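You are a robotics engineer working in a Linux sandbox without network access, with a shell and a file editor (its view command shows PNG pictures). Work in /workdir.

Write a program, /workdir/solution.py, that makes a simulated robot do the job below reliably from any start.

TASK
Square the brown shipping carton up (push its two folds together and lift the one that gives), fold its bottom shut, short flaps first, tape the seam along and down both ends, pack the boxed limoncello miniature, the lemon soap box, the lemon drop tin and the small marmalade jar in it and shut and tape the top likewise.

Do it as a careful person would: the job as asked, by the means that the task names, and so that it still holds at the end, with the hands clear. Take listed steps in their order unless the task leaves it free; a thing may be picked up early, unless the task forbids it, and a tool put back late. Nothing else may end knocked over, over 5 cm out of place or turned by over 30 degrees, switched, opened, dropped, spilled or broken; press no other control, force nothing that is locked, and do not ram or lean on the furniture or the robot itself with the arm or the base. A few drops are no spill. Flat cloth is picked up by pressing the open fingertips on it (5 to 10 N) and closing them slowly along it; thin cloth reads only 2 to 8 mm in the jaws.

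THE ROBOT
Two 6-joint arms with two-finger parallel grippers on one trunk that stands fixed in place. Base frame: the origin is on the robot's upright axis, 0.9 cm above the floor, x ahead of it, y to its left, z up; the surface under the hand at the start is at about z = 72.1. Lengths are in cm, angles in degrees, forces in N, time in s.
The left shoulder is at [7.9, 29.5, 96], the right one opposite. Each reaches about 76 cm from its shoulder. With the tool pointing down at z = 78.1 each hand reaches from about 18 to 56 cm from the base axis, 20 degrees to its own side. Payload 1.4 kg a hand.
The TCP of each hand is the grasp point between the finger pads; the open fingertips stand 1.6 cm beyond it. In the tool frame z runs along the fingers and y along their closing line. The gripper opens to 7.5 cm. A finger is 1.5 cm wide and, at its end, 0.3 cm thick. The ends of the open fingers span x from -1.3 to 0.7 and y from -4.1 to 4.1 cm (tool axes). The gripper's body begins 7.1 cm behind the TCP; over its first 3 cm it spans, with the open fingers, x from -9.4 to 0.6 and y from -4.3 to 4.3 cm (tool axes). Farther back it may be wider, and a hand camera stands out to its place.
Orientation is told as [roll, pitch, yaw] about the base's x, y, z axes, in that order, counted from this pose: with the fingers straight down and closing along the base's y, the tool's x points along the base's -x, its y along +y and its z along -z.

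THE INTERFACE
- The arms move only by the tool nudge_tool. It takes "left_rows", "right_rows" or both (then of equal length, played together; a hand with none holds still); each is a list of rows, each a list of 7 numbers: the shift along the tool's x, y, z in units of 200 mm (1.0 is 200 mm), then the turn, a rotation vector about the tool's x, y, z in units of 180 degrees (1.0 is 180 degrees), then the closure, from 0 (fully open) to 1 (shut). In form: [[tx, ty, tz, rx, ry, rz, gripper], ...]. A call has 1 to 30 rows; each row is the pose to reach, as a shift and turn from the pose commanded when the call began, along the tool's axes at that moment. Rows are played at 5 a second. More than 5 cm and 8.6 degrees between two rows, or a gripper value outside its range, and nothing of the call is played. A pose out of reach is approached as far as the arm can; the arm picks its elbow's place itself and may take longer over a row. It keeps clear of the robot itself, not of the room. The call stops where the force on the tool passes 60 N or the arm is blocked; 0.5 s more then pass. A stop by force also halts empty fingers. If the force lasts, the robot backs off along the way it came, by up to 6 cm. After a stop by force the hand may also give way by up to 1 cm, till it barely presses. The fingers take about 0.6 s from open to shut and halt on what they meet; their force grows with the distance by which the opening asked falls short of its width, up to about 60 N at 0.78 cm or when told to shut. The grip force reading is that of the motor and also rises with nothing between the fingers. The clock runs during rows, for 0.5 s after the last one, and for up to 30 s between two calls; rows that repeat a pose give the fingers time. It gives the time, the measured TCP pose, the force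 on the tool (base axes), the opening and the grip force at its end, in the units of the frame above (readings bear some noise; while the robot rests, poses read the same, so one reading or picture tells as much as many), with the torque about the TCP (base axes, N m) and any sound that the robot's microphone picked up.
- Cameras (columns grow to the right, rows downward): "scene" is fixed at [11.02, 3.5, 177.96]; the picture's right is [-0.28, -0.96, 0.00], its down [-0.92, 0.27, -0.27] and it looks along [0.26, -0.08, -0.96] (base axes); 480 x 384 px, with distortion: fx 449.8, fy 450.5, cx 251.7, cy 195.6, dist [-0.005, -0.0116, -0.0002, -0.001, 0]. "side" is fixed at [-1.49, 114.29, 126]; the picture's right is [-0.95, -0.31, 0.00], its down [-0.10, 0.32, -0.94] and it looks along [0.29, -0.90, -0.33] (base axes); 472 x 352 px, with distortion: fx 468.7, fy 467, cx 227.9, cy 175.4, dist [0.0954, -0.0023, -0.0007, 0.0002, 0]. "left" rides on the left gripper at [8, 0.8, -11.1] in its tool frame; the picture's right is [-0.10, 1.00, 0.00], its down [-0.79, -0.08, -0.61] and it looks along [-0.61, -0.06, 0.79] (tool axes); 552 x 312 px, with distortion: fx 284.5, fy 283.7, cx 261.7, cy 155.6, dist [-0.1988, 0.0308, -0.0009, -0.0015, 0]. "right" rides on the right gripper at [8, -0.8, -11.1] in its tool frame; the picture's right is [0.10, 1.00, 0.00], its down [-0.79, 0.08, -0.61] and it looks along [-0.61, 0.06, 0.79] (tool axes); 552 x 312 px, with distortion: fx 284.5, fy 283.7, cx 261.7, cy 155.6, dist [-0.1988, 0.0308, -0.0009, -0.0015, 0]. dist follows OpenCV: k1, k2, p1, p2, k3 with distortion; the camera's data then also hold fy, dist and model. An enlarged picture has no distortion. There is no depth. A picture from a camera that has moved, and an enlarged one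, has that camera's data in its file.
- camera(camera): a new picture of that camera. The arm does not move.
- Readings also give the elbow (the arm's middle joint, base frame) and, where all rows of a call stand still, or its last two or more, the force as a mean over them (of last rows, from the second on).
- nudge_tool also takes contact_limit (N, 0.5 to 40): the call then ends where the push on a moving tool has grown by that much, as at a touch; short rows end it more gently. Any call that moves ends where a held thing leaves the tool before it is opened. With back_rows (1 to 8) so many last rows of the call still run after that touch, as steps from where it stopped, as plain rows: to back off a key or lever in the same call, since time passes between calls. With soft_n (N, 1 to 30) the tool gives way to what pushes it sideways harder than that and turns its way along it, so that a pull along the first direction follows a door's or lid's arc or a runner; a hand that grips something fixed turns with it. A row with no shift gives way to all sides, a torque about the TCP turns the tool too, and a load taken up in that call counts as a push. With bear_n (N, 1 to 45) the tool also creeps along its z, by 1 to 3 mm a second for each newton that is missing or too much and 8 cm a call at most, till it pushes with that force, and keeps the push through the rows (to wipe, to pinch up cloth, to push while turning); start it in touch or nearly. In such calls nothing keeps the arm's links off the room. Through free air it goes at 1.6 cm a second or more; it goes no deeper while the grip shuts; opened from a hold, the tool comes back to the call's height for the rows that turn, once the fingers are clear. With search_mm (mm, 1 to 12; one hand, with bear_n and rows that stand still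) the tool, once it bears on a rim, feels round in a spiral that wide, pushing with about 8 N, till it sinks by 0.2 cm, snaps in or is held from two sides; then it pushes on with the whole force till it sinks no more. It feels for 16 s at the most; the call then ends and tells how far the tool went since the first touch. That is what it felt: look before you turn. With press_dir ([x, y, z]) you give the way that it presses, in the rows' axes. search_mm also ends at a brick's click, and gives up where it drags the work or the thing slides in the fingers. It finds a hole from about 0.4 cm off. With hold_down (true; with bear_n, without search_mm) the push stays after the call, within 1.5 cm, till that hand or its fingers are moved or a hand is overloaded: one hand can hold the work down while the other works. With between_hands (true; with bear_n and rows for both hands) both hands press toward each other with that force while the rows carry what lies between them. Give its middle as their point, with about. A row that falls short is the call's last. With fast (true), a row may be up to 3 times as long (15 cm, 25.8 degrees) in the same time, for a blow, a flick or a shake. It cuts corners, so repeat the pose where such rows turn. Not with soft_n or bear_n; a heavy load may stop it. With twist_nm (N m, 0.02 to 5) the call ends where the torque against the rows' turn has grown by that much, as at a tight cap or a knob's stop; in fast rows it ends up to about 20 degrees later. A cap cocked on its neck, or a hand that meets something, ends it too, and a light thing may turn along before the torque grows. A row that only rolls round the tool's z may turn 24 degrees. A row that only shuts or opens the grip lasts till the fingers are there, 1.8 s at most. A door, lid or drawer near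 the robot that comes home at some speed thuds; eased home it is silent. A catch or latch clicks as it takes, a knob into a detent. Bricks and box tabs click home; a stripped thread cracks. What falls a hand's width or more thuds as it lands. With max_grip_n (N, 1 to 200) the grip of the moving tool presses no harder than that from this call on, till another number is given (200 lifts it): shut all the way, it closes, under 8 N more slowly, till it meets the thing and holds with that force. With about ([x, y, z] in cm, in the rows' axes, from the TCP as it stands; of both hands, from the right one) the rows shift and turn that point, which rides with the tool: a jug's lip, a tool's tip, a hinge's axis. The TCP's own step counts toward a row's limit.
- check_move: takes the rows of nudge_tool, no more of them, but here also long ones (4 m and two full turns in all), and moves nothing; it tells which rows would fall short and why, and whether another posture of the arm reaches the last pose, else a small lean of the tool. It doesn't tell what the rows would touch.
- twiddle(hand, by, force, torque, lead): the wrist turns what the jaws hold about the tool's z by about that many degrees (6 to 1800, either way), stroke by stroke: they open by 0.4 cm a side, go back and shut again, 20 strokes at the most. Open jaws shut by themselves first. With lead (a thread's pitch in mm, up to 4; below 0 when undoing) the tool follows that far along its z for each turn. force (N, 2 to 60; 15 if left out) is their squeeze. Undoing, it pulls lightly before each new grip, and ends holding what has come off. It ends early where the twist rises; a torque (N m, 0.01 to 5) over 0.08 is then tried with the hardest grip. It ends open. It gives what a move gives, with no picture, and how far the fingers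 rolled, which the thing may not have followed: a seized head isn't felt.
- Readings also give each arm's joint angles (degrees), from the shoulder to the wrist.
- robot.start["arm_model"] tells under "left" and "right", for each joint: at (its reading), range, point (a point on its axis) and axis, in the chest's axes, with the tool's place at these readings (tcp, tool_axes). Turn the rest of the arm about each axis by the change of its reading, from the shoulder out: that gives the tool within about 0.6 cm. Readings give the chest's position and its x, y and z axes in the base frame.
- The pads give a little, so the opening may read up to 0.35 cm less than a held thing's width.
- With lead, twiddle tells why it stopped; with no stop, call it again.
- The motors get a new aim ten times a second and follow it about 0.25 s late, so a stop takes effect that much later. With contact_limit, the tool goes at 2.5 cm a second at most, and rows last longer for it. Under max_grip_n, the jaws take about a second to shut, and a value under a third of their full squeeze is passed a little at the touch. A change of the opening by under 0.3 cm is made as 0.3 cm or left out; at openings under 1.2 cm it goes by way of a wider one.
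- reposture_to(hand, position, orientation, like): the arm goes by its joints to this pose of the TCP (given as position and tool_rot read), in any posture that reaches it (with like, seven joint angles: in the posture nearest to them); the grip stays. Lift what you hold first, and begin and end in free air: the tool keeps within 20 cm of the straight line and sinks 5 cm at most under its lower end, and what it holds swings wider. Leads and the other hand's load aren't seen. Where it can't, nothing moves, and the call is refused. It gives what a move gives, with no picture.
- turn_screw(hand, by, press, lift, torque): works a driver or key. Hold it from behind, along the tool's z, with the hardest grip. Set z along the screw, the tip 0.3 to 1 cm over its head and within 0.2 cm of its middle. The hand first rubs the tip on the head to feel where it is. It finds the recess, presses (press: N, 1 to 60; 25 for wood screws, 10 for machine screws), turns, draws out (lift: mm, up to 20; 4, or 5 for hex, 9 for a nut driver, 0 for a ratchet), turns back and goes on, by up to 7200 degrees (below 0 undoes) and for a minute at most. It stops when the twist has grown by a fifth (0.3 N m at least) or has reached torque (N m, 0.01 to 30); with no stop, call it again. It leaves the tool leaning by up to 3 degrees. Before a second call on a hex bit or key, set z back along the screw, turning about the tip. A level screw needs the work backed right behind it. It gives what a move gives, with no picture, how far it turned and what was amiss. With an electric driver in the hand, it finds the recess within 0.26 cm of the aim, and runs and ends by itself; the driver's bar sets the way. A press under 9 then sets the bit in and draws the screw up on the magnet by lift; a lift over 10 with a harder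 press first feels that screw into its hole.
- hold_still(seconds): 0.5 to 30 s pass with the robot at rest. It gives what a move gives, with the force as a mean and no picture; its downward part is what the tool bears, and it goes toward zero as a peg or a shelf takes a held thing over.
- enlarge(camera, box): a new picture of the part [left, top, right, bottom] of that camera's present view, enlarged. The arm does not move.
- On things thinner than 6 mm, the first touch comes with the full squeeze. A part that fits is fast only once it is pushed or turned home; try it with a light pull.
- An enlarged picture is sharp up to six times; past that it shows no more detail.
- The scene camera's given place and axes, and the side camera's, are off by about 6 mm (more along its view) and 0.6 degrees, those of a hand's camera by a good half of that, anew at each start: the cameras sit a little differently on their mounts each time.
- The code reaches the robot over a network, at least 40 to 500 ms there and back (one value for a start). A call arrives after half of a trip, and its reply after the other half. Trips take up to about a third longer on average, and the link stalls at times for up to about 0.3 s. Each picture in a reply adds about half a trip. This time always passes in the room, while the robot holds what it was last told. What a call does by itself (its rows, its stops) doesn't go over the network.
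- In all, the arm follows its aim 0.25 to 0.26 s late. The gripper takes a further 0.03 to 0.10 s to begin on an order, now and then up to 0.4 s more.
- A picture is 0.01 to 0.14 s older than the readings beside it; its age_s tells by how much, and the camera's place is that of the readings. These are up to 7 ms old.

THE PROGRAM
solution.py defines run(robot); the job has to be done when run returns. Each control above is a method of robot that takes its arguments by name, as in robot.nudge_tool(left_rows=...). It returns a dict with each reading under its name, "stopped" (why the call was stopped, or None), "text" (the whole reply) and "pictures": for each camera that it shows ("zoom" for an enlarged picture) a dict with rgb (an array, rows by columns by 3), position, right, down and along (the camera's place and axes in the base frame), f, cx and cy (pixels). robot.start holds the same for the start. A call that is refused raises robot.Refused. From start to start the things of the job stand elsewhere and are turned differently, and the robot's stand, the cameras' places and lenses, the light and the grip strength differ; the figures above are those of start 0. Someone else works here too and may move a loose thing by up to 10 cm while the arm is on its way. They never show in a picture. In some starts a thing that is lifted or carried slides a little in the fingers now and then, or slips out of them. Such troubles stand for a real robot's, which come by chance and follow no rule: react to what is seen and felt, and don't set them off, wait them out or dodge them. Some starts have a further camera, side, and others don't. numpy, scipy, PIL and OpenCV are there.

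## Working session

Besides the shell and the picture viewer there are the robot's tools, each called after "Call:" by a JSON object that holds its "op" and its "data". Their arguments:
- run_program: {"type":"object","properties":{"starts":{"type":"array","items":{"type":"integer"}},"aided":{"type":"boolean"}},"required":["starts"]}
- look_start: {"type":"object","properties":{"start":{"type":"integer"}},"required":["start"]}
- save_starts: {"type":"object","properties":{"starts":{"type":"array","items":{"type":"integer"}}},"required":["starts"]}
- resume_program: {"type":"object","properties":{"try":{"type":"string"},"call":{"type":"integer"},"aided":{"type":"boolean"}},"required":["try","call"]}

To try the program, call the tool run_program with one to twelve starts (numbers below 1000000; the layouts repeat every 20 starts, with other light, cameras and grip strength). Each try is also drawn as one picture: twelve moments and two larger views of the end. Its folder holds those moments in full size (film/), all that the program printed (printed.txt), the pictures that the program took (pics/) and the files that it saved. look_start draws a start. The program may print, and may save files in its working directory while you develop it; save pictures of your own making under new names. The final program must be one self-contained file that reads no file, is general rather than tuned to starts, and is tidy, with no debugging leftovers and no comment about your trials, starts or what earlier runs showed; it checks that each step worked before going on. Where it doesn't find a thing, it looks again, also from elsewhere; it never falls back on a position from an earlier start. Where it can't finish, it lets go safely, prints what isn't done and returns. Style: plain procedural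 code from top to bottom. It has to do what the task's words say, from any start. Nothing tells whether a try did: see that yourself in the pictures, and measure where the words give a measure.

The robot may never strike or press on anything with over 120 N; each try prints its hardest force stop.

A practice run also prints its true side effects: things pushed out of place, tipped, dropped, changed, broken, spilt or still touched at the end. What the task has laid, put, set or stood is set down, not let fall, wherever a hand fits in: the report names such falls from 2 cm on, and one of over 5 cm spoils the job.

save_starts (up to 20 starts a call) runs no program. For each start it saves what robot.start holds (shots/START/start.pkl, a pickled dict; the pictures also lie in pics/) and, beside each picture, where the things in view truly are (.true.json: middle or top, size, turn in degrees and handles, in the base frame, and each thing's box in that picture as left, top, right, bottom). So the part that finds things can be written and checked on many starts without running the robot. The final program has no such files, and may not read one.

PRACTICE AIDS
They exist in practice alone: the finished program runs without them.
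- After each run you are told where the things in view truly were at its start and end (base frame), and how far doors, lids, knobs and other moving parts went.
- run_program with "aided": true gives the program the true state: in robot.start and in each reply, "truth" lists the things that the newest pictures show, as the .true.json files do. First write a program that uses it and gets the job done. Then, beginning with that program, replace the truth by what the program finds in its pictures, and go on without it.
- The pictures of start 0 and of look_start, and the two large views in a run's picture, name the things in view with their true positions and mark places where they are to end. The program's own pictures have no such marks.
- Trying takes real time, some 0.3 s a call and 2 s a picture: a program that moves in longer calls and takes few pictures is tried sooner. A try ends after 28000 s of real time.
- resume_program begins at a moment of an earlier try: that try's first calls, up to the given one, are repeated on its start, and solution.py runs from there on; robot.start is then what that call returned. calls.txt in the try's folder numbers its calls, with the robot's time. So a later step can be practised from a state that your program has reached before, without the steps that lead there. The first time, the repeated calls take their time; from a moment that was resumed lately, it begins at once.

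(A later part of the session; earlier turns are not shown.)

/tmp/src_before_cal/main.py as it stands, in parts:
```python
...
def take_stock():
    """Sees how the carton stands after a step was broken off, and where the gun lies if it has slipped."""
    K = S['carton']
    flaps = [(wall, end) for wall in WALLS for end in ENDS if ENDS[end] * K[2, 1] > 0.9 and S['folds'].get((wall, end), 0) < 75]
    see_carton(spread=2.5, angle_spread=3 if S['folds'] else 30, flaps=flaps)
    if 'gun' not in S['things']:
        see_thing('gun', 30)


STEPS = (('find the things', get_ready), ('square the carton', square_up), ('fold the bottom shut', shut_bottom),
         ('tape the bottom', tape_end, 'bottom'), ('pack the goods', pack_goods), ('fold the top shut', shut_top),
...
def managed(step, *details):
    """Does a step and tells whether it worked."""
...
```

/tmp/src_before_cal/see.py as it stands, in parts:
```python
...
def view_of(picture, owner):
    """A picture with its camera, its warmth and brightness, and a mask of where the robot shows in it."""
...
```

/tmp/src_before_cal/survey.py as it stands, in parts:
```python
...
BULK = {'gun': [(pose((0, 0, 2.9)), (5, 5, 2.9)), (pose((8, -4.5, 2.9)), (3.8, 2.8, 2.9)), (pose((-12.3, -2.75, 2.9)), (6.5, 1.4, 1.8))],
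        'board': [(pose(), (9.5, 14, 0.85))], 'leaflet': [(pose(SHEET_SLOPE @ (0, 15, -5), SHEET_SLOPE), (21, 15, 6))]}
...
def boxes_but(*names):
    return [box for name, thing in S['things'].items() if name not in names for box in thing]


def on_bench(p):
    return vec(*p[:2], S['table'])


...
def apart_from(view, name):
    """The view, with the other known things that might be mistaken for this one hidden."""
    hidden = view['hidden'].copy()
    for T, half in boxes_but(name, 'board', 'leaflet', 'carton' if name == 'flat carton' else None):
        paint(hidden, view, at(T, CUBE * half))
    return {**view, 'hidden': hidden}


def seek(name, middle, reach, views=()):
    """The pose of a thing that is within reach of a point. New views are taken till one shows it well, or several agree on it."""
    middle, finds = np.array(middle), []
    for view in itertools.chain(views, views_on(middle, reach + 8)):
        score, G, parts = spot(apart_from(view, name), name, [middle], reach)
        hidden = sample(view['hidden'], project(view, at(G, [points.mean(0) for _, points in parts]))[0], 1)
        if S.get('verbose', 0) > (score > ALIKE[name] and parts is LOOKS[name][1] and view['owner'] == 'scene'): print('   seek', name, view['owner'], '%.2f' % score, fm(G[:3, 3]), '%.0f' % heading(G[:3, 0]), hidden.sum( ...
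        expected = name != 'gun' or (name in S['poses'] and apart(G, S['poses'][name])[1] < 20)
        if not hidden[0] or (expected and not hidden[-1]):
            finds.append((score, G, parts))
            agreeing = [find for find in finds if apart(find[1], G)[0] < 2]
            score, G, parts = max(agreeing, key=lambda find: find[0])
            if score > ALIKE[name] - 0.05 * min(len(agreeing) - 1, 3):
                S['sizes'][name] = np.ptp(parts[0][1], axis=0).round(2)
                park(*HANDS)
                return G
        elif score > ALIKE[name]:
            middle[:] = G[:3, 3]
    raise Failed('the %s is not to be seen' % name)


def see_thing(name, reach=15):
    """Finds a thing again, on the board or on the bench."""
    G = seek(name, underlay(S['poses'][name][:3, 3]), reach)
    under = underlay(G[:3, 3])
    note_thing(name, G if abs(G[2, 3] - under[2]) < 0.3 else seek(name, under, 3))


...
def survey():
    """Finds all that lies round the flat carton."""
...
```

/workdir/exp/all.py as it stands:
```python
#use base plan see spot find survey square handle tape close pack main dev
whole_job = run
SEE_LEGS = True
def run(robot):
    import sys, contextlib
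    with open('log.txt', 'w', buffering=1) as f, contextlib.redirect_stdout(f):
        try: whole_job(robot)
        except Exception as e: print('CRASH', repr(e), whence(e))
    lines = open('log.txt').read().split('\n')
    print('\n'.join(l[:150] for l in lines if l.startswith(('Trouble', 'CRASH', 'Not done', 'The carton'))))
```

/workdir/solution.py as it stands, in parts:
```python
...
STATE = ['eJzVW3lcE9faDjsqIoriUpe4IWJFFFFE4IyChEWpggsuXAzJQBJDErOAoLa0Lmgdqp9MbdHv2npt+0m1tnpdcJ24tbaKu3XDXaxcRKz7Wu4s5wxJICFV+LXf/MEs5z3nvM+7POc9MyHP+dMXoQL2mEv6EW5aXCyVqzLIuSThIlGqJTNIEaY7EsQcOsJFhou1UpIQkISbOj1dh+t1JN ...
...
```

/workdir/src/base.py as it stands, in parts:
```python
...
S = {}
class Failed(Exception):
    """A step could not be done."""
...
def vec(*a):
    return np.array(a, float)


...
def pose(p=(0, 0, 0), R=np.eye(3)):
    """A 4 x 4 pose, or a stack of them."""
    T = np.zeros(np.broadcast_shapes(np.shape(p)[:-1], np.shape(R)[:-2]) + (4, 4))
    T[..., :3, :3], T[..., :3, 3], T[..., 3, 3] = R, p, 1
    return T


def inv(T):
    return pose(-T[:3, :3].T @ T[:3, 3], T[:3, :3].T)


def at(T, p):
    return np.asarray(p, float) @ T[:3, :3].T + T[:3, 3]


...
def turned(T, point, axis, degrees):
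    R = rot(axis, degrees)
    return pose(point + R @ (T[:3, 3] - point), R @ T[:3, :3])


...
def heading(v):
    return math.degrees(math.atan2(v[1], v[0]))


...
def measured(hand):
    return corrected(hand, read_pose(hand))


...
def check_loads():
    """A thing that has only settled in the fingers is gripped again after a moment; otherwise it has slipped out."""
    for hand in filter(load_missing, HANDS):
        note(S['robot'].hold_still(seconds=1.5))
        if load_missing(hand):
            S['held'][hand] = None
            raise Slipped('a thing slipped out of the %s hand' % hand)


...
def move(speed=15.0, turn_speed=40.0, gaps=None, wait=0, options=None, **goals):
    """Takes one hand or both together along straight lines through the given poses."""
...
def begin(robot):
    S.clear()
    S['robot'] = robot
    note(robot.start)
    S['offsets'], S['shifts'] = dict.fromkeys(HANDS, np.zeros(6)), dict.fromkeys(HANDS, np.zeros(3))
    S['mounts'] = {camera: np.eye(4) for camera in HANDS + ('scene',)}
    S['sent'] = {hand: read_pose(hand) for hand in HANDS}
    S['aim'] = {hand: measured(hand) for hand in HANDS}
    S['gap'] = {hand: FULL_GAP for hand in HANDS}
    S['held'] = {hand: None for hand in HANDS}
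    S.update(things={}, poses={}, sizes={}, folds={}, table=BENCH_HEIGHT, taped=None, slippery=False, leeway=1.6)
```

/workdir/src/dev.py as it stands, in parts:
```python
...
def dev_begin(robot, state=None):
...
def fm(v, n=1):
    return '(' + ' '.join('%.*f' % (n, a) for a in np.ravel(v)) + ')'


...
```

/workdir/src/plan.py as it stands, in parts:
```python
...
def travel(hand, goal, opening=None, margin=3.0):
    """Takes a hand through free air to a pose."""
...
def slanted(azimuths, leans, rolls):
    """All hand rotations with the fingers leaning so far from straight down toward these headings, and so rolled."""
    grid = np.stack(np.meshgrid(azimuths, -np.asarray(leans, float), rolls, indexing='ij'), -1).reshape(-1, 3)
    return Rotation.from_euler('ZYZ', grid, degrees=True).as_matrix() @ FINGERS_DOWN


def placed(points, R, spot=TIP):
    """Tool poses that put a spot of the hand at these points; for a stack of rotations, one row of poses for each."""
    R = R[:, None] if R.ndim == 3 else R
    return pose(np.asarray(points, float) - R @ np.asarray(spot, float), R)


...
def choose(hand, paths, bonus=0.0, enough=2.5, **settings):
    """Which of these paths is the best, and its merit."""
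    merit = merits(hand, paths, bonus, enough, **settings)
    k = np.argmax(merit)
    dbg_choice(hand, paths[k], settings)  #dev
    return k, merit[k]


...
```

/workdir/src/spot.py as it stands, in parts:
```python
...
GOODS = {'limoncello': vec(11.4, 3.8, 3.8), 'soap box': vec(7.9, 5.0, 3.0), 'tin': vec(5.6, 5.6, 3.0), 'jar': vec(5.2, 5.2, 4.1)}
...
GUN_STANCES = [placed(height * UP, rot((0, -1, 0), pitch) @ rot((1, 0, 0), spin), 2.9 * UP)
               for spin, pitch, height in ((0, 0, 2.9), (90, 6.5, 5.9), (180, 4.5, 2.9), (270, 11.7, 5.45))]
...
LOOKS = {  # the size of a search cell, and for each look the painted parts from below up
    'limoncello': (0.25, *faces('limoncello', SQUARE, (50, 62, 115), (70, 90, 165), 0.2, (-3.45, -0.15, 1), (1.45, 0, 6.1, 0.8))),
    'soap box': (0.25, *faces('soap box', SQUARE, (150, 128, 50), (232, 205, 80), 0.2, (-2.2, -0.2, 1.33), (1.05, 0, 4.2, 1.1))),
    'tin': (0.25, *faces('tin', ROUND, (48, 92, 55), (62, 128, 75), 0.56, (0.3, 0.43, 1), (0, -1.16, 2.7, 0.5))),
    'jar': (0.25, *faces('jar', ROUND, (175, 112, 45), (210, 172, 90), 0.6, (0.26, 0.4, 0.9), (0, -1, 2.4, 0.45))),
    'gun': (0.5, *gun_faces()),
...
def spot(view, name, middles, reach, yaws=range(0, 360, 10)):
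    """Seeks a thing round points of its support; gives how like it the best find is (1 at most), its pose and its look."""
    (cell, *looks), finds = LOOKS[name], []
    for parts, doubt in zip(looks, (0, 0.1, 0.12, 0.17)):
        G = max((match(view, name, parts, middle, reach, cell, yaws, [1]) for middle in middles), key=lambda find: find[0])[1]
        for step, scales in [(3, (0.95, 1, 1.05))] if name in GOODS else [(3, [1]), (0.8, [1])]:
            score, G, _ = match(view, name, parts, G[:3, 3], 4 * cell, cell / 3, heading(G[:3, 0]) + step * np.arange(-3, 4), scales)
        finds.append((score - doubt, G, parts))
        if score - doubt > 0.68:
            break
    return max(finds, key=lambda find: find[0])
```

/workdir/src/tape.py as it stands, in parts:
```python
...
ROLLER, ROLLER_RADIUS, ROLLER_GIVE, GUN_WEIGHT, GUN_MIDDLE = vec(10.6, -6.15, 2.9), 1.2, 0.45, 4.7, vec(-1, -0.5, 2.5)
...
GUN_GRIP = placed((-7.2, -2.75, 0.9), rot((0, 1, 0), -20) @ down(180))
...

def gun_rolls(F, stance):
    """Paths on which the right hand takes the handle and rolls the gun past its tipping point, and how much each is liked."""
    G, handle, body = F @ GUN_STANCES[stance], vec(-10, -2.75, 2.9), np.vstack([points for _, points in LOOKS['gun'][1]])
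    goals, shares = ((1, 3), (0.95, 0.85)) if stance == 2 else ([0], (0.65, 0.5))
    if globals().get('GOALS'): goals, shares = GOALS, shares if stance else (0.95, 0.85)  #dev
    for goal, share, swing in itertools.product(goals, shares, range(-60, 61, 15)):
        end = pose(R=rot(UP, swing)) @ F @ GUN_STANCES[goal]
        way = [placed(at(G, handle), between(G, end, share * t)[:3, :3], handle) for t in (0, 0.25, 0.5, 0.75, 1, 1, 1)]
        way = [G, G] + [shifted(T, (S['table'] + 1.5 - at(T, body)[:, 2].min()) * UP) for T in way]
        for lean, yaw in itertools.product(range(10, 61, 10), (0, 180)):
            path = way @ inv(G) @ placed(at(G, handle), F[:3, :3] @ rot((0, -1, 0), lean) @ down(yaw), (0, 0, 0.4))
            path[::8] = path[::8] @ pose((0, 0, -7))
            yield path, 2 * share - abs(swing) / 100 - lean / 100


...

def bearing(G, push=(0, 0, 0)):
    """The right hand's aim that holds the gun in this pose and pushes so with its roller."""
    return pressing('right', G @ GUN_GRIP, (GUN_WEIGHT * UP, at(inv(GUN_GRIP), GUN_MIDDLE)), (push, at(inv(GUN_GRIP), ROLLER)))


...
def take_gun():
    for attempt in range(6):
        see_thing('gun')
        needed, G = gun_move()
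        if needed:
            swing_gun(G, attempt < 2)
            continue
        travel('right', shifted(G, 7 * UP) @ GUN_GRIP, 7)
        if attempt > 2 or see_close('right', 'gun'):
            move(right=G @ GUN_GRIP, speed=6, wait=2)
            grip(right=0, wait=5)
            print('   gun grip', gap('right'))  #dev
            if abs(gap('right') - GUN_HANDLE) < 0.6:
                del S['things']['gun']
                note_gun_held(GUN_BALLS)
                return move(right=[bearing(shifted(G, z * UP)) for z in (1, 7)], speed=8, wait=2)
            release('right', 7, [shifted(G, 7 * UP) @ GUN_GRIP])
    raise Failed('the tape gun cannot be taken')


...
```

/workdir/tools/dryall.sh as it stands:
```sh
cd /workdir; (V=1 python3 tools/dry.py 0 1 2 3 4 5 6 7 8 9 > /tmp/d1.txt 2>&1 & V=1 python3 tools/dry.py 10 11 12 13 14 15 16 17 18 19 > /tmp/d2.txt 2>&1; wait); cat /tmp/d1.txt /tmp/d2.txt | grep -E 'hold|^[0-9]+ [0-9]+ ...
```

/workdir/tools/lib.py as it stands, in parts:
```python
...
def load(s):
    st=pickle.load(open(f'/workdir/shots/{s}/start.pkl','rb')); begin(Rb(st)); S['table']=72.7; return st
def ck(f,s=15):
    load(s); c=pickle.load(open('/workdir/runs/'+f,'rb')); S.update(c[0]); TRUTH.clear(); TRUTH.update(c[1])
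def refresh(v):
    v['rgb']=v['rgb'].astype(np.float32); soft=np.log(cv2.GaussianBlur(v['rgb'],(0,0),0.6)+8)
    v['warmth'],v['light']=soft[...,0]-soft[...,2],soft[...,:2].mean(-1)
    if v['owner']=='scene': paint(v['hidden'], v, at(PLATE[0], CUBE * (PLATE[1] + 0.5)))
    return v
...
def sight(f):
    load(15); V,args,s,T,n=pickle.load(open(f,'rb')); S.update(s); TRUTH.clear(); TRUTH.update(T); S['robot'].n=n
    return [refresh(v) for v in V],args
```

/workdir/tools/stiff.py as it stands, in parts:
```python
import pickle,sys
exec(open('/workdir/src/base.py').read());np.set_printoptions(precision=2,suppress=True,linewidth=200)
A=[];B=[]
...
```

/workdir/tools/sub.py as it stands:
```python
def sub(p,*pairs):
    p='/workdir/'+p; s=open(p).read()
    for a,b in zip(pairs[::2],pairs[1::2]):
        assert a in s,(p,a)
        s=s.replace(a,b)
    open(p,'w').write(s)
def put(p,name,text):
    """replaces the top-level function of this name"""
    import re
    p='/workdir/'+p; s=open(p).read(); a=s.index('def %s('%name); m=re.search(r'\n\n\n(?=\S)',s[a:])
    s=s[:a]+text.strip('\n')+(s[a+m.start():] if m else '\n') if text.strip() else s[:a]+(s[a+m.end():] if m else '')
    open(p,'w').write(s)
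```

```bash
cd /workdir && cat > /tmp/e.py <<'EOF'
exec(open('tools/sub.py').read())
s=open('src/tape.py').read()
a,b=s.index('def gun_rolls'),s.index('def bearing(G')
s=s[:a]+'''def tip_gun_over(stance):
    """A fingertip pushes a gun that has landed on its edge back on to its side."""
    F, side = S['poses']['gun'], 2 - stance
    way = np.array([turned(F, at(F, (0, 2.9 * side, 0)), F[:3, 0], -side * angle) for angle in (0, 0, 14, 28, 42)])
    boxes = [(way @ GUN_STANCES[stance] @ T, vec(*half)) for T, half in BULK['gun']]
    S['things']['gun'] = [(T[0], half) for T, half in boxes]
    points = [at(T, (0, -side * off, 9.5)) for T, off in zip(way, (5.5, 3, 3, 3, 3))]
    paths = placed(points, slanted(range(0, 360, 15), range(0, 81, 10), range(0, 360, 30)))
    k, merit = choose('right', paths, 0, 2, opening=0.1, boxes=boxes_but('gun') + boxes, touching=True)
    print('   tip over', stance, '%.1f' % merit)  #dev
    travel('right', paths[k, 0], 0.1)
    move(speed=5, wait=4, right=list(paths[k, 1:]))


def see_gun(reach=15):
    """Finds the gun, and sees to it that it lies on its side."""
    for _ in range(3):
        see_thing('gun', reach)
        if S['looks']['gun'] == 0:
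            return
        if S['looks']['gun'] != 2:
            tip_gun_over(S['looks']['gun'])
    raise Failed('the tape gun lies on the wrong face')


'''+s[b:]
s=s.replace("        see_thing('gun')\n","        see_gun()\n")
open('src/tape.py','w').write(s)
sub('src/survey.py',"""                S['sizes'][name] = np.ptp(parts[0][1], axis=0).round(2)
""","""                S['sizes'][name] = np.ptp(parts[0][1], axis=0).round(2)
                S['looks'][name] = [known is parts for known in LOOKS[name][1:]].index(True)
""")
sub('src/base.py',"sizes={}, folds={}","sizes={}, looks={}, folds={}","""            S['held'][hand] = None
            raise Slipped""","""            S['held'][hand], S['lost at'] = None, measured(hand)
            raise Slipped""")
sub('src/main.py',"""    if 'gun' not in S['things']:
        see_thing('gun', 30)
""","""    if 'gun' not in S['things']:
        G = pose(on_bench(at(S['lost at'] @ inv(GUN_GRIP), GUN_MIDDLE)))
        S['poses']['gun'], S['things']['gun'] = G, [(G, vec(25, 25, 10))]
        see_gun(30)
""")
EOF
python3 /tmp/e.py; cat > tools/gun9.py <<'EOF'
exec(open('/workdir/tools/lib.py').read())
import json
def test(v,mid,tag):
    o=[]
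    keep=LOOKS['gun']
    for k in range(4):
        LOOKS['gun']=(keep[0],keep[k+1]); sc,G,_=spot(v,'gun',[on_bench(mid)],25); o.append('%.2f %s %4.0f'%(sc,fm(G[:2,3]),heading(G[:3,0])))
    LOOKS['gun']=keep
    print(tag,' | '.join(o))
def pic(f):
    j=json.load(open(f+'.json')); j['rgb']=cv2.imread(f+'.png')[:,:,::-1]; return view_of(j,'scene')
d='/workdir/runs/110_start128'
sight(d+'/sight_1006.pkl'); S['reading']=[r for n,r,a in pickle.load(open(d+'/log.pkl','rb')) if n==1005][0]
for f in '996 1063 1077 1096 1115 1134'.split(): test(apart_from(pic(f'{d}/pics/{f}_zoom'),'gun'),(44,-52),f)
for r in ('112','113','114'):
  for f in sorted(glob.glob(f'/workdir/runs/{r}_start128/gun_*'))[::2]:
    ck('110_start128/ck_1.pkl'); st,F,V,z=pickle.load(open(f,'rb'))
    for v in V: test(apart_from(refresh(v),'gun'),F[:3,3],'%s %d %s %s'%(r,st,v['owner'],fm(F[:2,3])))
EOF
python3 tools/gun9.py
```

```text
996 0.79 (42.3 -49.3)   33 | 0.39 (22.2 -66.3) -148 | 0.48 (42.2 -49.5)   56 | 0.39 (48.2 -42.2)   49
1063 0.36 (42.3 -52.5)   40 | 0.61 (45.5 -54.0)   41 | 0.47 (45.7 -64.2)   11 | 0.57 (45.3 -54.7)   31
1077 0.36 (42.5 -52.3)   40 | 0.61 (45.3 -54.0)   41 | 0.46 (45.7 -64.0)   11 | 0.57 (45.3 -54.7)   31
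1096 0.36 (47.3 -46.3)   44 | 0.63 (50.7 -48.0)   44 | 0.46 (51.7 -57.8)   14 | 0.59 (50.7 -48.5)   35
1115 0.36 (47.0 -42.7)   52 | 0.68 (50.5 -43.8)   52 | 0.40 (50.5 -42.8)   62 | 0.64 (50.5 -44.2)   45
1134 0.36 (48.0 -41.3)   52 | 0.70 (51.5 -43.0)   50 | 0.42 (51.3 -42.0)   62 | 0.64 (51.5 -43.2)   44
112 1 scene (42.1 -51.0) 0.81 (42.3 -50.7)  -35 | 0.46 (20.3 -39.2)  144 | 0.52 (42.3 -50.8)  -11 | 0.40 (43.8 -43.5)    0
112 1 right (42.1 -51.0) 0.77 (42.3 -51.0)   10 | 0.39 (70.0 -44.3)   72 | 0.52 (42.1 -51.3)  158 | 0.42 (70.0 -44.3)   82
112 2 scene (30.5 -42.1) 0.77 (30.2 -41.9)   20 | 0.44 (33.4 -32.4)   72 | 0.53 (30.0 -41.9)   43 | 0.47 (36.4 -34.8)   43
112 2 right (30.5 -42.1) 0.67 (30.2 -42.1) -146 | 0.39 (36.9 -36.1)   40 | 0.60 (30.2 -41.9)   51 | 0.36 (37.2 -36.3)   41
112 3 scene (17.8 -44.5) 0.49 (17.6 -44.8)  154 | 0.37 (8.3 -66.5) -106 | 0.66 (17.6 -44.8)   74 | 0.40 (17.8 -41.0)   69
112 3 right (17.8 -44.5) 0.29 (17.6 -45.3)   51 | 0.35 (3.4 -48.0)  139 | 0.43 (17.6 -45.1)   76 | 0.38 (4.9 -47.0)  142
113 2 scene (39.9 -46.6) 0.44 (39.9 -46.4)  -65 | 0.43 (42.7 -43.6)  -35 | 0.71 (39.7 -46.6)  -42 | 0.43 (43.4 -40.7)  -31
113 2 right (39.9 -46.6) 0.32 (40.0 -46.7)  -67 | 0.44 (68.2 -43.2)   25 | 0.59 (39.9 -46.7)  -42 | 0.43 (67.7 -43.9)   27
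113 2 right (39.9 -46.6) 0.44 (39.9 -46.7)  126 | 0.44 (62.4 -41.6)  119 | 0.69 (40.2 -47.1)  -42 | 0.44 (63.9 -42.2)   99
113 2 right (39.9 -46.6) 0.21 (32.0 -53.2) -104 | 0.34 (11.5 -43.4)   66 | 0.50 (40.0 -46.7)  -41 | 0.35 (11.7 -44.4)   59
114 2 scene (48.9 -38.3) 0.45 (48.8 -38.3)  134 | 0.37 (69.1 -44.4)   95 | 0.61 (48.9 -38.6)   -6 | 0.39 (68.1 -42.9)   91
114 2 right (48.9 -38.3) 0.34 (74.4 -39.4)   -9 | 0.40 (70.8 -43.4)   88 | 0.21 (65.1 -43.8)   80 | 0.42 (71.1 -43.3)   79
114 2 right (48.9 -38.3) 0.28 (67.9 -37.9)   31 | 0.44 (63.3 -41.4)   69 | 0.29 (66.9 -39.1)   48 | 0.45 (64.8 -41.9)   69
114 2 right (48.9 -38.3) 0.45 (49.3 -38.6)  100 | 0.30 (46.9 -40.4)  136 | 0.59 (49.4 -38.8)  -51 | 0.29 (47.3 -40.3)  139
```

```bash
cd /workdir && cat > /tmp/e.py <<'EOF'
exec(open('tools/sub.py').read())
sub('src/spot.py',"""    for parts, doubt in zip(looks, (0, 0.1, 0.12, 0.17)):
""","""    doubts = (0, 0.1, 0.12, 0.17) if name in GOODS else (0, 0.02, 0.02, 0.02) if 'lost at' in S else [0]
    for parts, doubt in zip(looks, doubts):
""")
EOF
python3 /tmp/e.py; cat tools/mkck.py; python3 tools/mkck.py 110_start128 997 1006; cat > exp/gunslip.py <<'EOF'
#use base plan see spot find survey square handle tape close pack main dev
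SEE_LEGS = False
def run(robot):
    begin(robot); dev_begin(robot, STATE); S['verbose'] = 3
    S['lost at'] = measured('right'); print(S['things'].keys(), S['gap'], S['held'])
    for step in (let_go, take_stock, put_gun_back, let_go): managed(step)
    print(S['gun home'], S['poses']['gun'])
EOF
ls runs/110_start128/ck*
```

```text
"""mkck.py RUN CALL [SIGHT]: a checkpoint at any logged call, from the nearest later sight"""
exec(open('/workdir/tools/lib.py').read())
d='/workdir/runs/'+sys.argv[1]; n0=int(sys.argv[2]); ns=int((sys.argv[3:] or [n0+1])[0])
sight(min(f for f in glob.glob(d+'/sight_*') if int(f[-8:-4])>=ns))
n,r,a=[x for x in pickle.load(open(d+'/log.pkl','rb')) if x[0]<=n0][-1]
S['reading']=r; S['aim']=dict(a); S['sent']={h:corrected(h,a[h],-1) for h in HANDS}
S['gap']={h:0.1 if gap(h)<0.05 else 0 if grip_force(h)>3 else round(gap(h),1) for h in HANDS}
pickle.dump(({k:v for k,v in S.items() if k not in('robot','whole')},TRUTH,n0),open(d+'/ck_c%d.pkl'%n0,'wb')); print(n,S['gap'],r['clock'])
runs/110_start128/ck_1.pkl
runs/110_start128/ck_2.pkl
runs/110_start128/ck_3.pkl
runs/110_start128/ck_4.pkl
runs/110_start128/ck_5.pkl
runs/110_start128/ck_6.pkl
runs/110_start128/ck_7.pkl
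Traceback (most recent call last):
  File "/workdir/tools/mkck.py", line 6, in <module>
    S['reading']=r; S['aim']=dict(a); S['sent']={h:corrected(h,a[h],-1) for h in HANDS}
                                                   ~~~~~~~~~^^^^^^^^^^^
TypeError: corrected() takes 2 positional arguments but 3 were given
```

```bash
cd /workdir && sed -i 's/corrected(h,a\[h\],-1)/as_read(h,a[h])/' tools/mkck.py && python3 tools/mkck.py 110_start128 997 1006 && python3 tools/build.py exp/gunslip.py 110_start128/ck_c997 && (bash tools/dryall.sh > /tmp/dry.txt 2>&1 &) ; sleep 1
```

```text
997 {'left': 0.1, 'right': 0.1} 1976.2
110_start128/ck_c997 call 997
```

Call:
{"op": "resume_program", "data": {"try": "110_start128", "call": 997, "aided": true}}

```text
start 128: the program ran to its end; ended at 2135 s after 44 calls; force stops 0; side effects: order carton on the floor; order mini on the floor; order tin on the floor; order jar on the floor; picture: runs/115_start128/film.png
truly, at the start (base frame, cm): boxed limoncello miniature middle [41.7, 19.5, 75.3], turned 72.0 degrees; brown shipping carton inside top [29.7, -14.3, 80.4], turned -13.0 degrees; lemon soap box middle [49.7, 16.3, 74.9], turned 72.0 degrees; lemon drop tin middle [30.0, 19.0, 74.7], turned 69.0 degrees; small marmalade jar middle [33.4, 27.6, 75.6], turned 69.0 degrees; terracotta tile middle [40.9, 64.7, 73.0], turned 85.0 degrees; brown shipping carton left bottom flap middle [25.4, -17.4, 73.4], turned to 0.0 degrees (shut 90.0, open 0.0); brown shipping carton left wall middle [27.3, -9.1, 73.4], turned to 2.0 degrees (shut 90.0, open 0.0); brown shipping carton front bottom flap middle [28.7, -18.6, 72.7], turned to 0.0 degrees (shut 90.0, open 0.0); brown shipping carton left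 top flap middle [29.3, -0.9, 73.4], turned to 0.0 degrees (shut 90.0, open 0.0); brown shipping carton back bottom flap middle [43.3, -22.0, 73.7], turned to 0.0 degrees (shut 90.0, open 0.0); brown shipping carton back wall middle [45.4, -13.3, 73.7], turned to 178.0 degrees (shut 90.0, open 0.0); brown shipping carton front top flap middle [32.8, -1.3, 72.7], turned to 0.0 degrees (shut 90.0, open 0.0); brown shipping carton back top flap middle [47.4, -4.7, 73.7], turned to 0.0 degrees (shut 90.0, open 0.0); folded blue t-shirt middle [60.2, 62.2, 77.7], turned -95.0 degrees; folded blue t-shirt middle [60.2, 61.7, 75.6], turned -93.0 degrees
truly, at the end (base frame, cm): boxed limoncello miniature middle [1.6, 55.5, 1.9], turned -8.0 degrees
truly, parts that move: brown shipping carton left bottom flap turns from 90 (shut) to 0 (open) degrees: 0 at the start, -0.8 to 155.4 on the way, 89.7 at the end; brown shipping carton left wall turns from 90 (shut) to 0 (open) degrees: 2 at the start, 2 to 135 on the way, 89.1 at the end; brown shipping carton front bottom flap turns from 90 (shut) to 0 (open) degrees: 0 at the start, -2.3 to 90.3 on the way, 89.9 at the end; brown shipping carton left top flap turns from 90 (shut) to 0 (open) degrees: 0 at the start, -33.4 to 109.4 on the way, 59.1 at the end; brown shipping carton back bottom flap turns from 90 (shut) to 0 (open) degrees: 0 at the start, -3.5 to 90.3 on the way, 89.9 at the end; brown shipping carton back wall turns from 90 (shut) to 0 (open) degrees: 178 at the start, 45 to 178 on the way, 90.9 at the end; brown shipping carton front top flap turns from 90 (shut) to 0 (open) degrees: 0 at the start, -3.5 to 10.5 on the way, -1.3 at the end; brown shipping carton back top flap turns from 90 (shut) to 0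 (open) degrees: 0 at the start, -9.1 to 7.5 on the way, 6.4 at the end
dict_keys(['carton', 'leaflet', 'board']) {'left': 0.1, 'right': 0.1} {'left': None, 'right': None}
   [999] heard: thud, thud, thud, thud
   [1000] left hand out of reach, approached as far as the arm can: row 3 (row 3: joint 4 at its end (1 is at the shoulder); short by 1.2 cm and 2.0 degrees)
Trouble: a hand met something
   FAILED [1001] play:370 < move:391 < release:415 < let_go:2424
   bearings right (9.2 9.4)
[1009] take_stock: (75 18 -76) a92  sh0.36 WIDE82 | a114 bt=6 ft=-1 lt=59 OFF 46.5 61
   bearings right (1.5 3.9)
   seek gun scene 0.53 (13.9 -61.4 72.2) -119 2.0 4
   [1013] heard: thud
   seek gun right 0.59 (23.4 -56.8 72.2) 80 1.0 7
   seek gun right 0.37 (18.9 -52.4 72.2) 58 0.0 7
   seek gun right 0.26 (19.2 -49.8 72.2) 126 5.0 7
Trouble: the gun is not to be seen
   FAILED [1022] seek:1103 < see_thing:1108 < see_gun:1895 < take_stock:2443
   seek gun scene 0.26 (25.4 -50.8 72.2) 137 0.0 4
   seek gun right 0.32 (53.2 -44.1 72.2) -2 1.0 4
   seek gun right 0.33 (27.5 -51.4 72.2) 6 2.0 4
   seek gun right 0.12 (26.2 -54.9 72.2) -3 5.0 7
Trouble: the gun is not to be seen
   FAILED [1034] seek:1103 < see_thing:1108 < see_gun:1895 < put_gun_back:1955
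[[  0.96   0.28   0.    40.43]
 [ -0.28   0.96   0.   -50.33]
 [  0.     0.     1.    72.16]
 [  0.     0.     0.     1.  ]] [[  1.     0.     0.    41.71]
 [  0.     1.     0.   -50.62]
 [  0.     0.     1.    72.16]
 [  0.     0.     0.     1.  ]]
```

View /workdir/runs/115_start128/film.png

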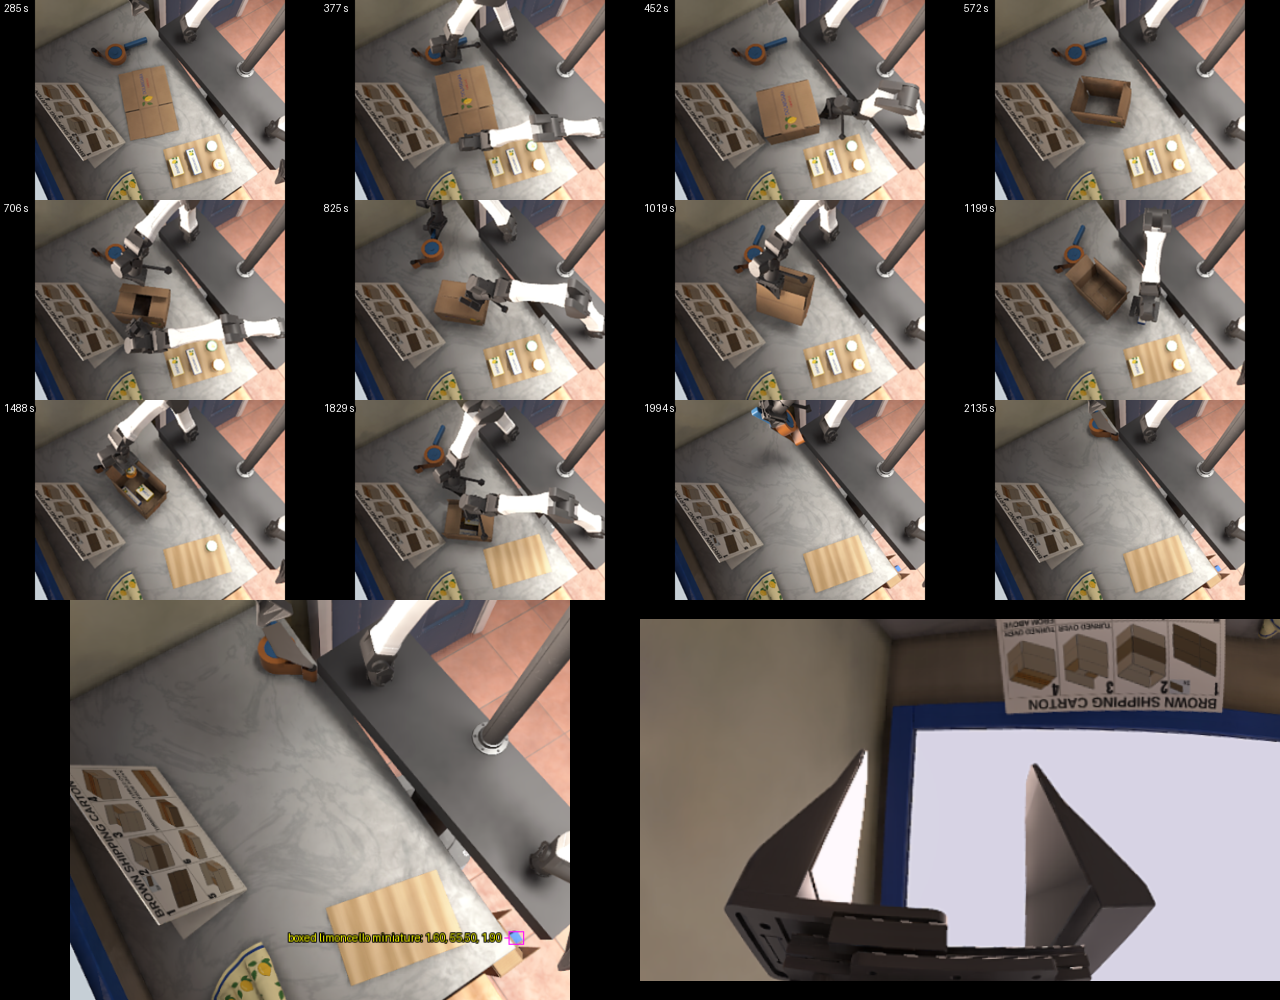

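```bash
cd /workdir; cat /tmp/dry.txt | cut -c1-220; head -3 runs/115_start128/calls.txt; diff <(head -997 runs/115_start128/calls.txt) <(head -997 runs/110_start128/calls.txt) | head -8; python3 -c "
import pickle
L=pickle.load(open('runs/115_start128/log.pkl','rb')); n,r,a=L[0]; print(n,r['clock'],r['left_position'],r['right_position'])
L=pickle.load(open('runs/110_start128/log.pkl','rb')); n,r,a=[x for x in L if x[0]==997][0]; print(n,r['clock'],r['left_position'],r['right_position'])"
```

```text
1 2.6 s nudge_tool
2 5.7 s nudge_tool
3 5.8 s camera
360,997c360,997
< 360 782.7 s nudge_tool
< 361 783.8 s nudge_tool
< 362 784.6 s nudge_tool
< 363 785.5 s nudge_tool
< 364 786.3 s nudge_tool
< 365 787.8 s nudge_tool
< 366 789.2 s nudge_tool
998 1981.7 [37.45, 59.44, 99.03] [36.37, -57.35, 74.71]
997 1976.2 [29.15, 39.62, 118.91] [37.43, -56.72, 80.95]
```

```bash
cd /workdir && python3 tools/build.py exp/all.py && cat tools/dryall.sh && (time timeout 560 bash tools/dryall.sh) 2>&1 | tail -40
```

```text
cd /workdir; (V=1 python3 tools/dry.py 0 1 2 3 4 5 6 7 8 9 > /tmp/d1.txt 2>&1 & V=1 python3 tools/dry.py 10 11 12 13 14 15 16 17 18 19 > /tmp/d2.txt 2>&1; wait); cat /tmp/d1.txt /tmp/d2.txt | grep -E 'hold|^[0-9]+ [0-9]+s' | awk '/hold /{for(i=1;i<=NF;i++) if($i=="hold") printf "%s/%s/%s ", $(i+1),$(i+3),$(i+5); next}{print}' | cut -c1-220

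real	5m44.819s
user	10m57.617s
sys	0m9.276s
```

```bash
cd /workdir && tail -30 /tmp/d1.txt | cut -c1-250; wc -l /tmp/d1.txt /tmp/d2.txt; nproc; ps aux | grep dry | head
```

```text
(39 -22 -54) 5.4/25     carry r 0.4 0-9 to (39 -22 -54)
(39 -22 -54) 5.4/25 (39 -22 -54) 5.4/25 2 33s 161  FAILED TypeError('see_thing() takes 1 positional argument but 2 were given')see_gun:55 < take_gun:95 < tape_end:88
   squaring place (46 -18 -116) 7.4 room 2.6; now (37 -18 -74) -16.5
    carry r 1.4 2-9 to (46 -20 -131)
(45 -15 -45) 8.4/35     carry r 0.2 0-9 to (45 -15 -45)
(45 -15 -45) 8.4/35 (45 -15 -45) 8.4/35 3 33s 163 bend.r(0.6,5) FAILED TypeError('see_thing() takes 1 positional argument but 2 were given')see_gun:55 < take_gun:95 < tape_end:88
   squaring place (46 -14 -116) 7.9 room 5.1; now (44 -10 -69) -7.0
    carry r 1.4 2-9 to (46 -14 -131)
(45 -15 -45) 8.5/35     carry r 0.2 0-9 to (45 -15 -45)
(45 -15 -45) 8.5/35 (45 -15 -45) 8.5/35 4 34s 164 bend.r(0.6,5) FAILED TypeError('see_thing() takes 1 positional argument but 2 were given')see_gun:55 < take_gun:95 < tape_end:88
   squaring place (46 -14 -104) 4.0 room 0.6; now (37 -19 -70) -23.1
    carry r 1.0 2-8 to (46 -14 -119)
(45 -15 -45) 7.9/35     carry r 0.3 0-9 to (45 -15 -45)
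(45 -15 -45) 7.9/35 (45 -15 -45) 7.9/35 5 35s 162 bend.r(1.2,7) bend.r(0.6,7) FAILED TypeError('see_thing() takes 1 positional argument but 2 were given')see_gun:55 < take_gun:95 < tape_end:88
   squaring place (46 -20 -110) 7.2 room 3.6; now (39 -16 -81) -5.7
    carry r 1.1 2-8 to (46 -20 -125)
(42 -17 -49) 7.8/32     carry r 0.3 0-9 to (42 -17 -49)
(42 -17 -49) 7.8/32 (42 -17 -49) 7.8/32 6 34s 162  FAILED TypeError('see_thing() takes 1 positional argument but 2 were given')see_gun:55 < take_gun:95 < tape_end:88
   squaring place (46 -14 -116) 7.9 room 3.2; now (44 -1 -75) -5.8
    carry r 1.4 2-9 to (46 -14 -131)
(45 -15 -45) 9.1/36     carry r 0.2 0-9 to (45 -15 -45)
(45 -15 -45) 9.1/36 (45 -15 -45) 9.1/36 7 33s 164 bend.r(0.6,6) FAILED TypeError('see_thing() takes 1 positional argument but 2 were given')see_gun:55 < take_gun:95 < tape_end:88
   squaring place (44 -10 -116) 7.2 room 3.4; now (31 -10 -13) -50.8
    carry r 1.4 2-9 to (44 -10 -131)
(45 -15 -45) 8.1/35     carry r 0.2 0-9 to (45 -15 -45)
(45 -15 -45) 8.1/35 (45 -15 -45) 8.1/35 8 33s 163 bend.r(1.2,7) bend.r(0.6,6) FAILED TypeError('see_thing() takes 1 positional argument but 2 were given')see_gun:55 < take_gun:95 < tape_end:88
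   squaring place (44 -12 -110) 4.9 room 0.9; now (28 -12 -11) -58.1
    carry r 0.7 2-8 to (44 -12 -125)
(44 -15 -46) 7.4/35     carry r 0.3 0-9 to (44 -15 -46)
(44 -15 -46) 7.4/35 (44 -15 -46) 7.4/35 9 34s 162  FAILED TypeError('see_thing() takes 1 positional argument but 2 were given')see_gun:55 < take_gun:95 < tape_end:88
  40 /tmp/d1.txt
  40 /tmp/d2.txt
  80 total
2
agent    22878  0.0  0.0   3480   880 ?        R    00:43   0:00 grep dry
```

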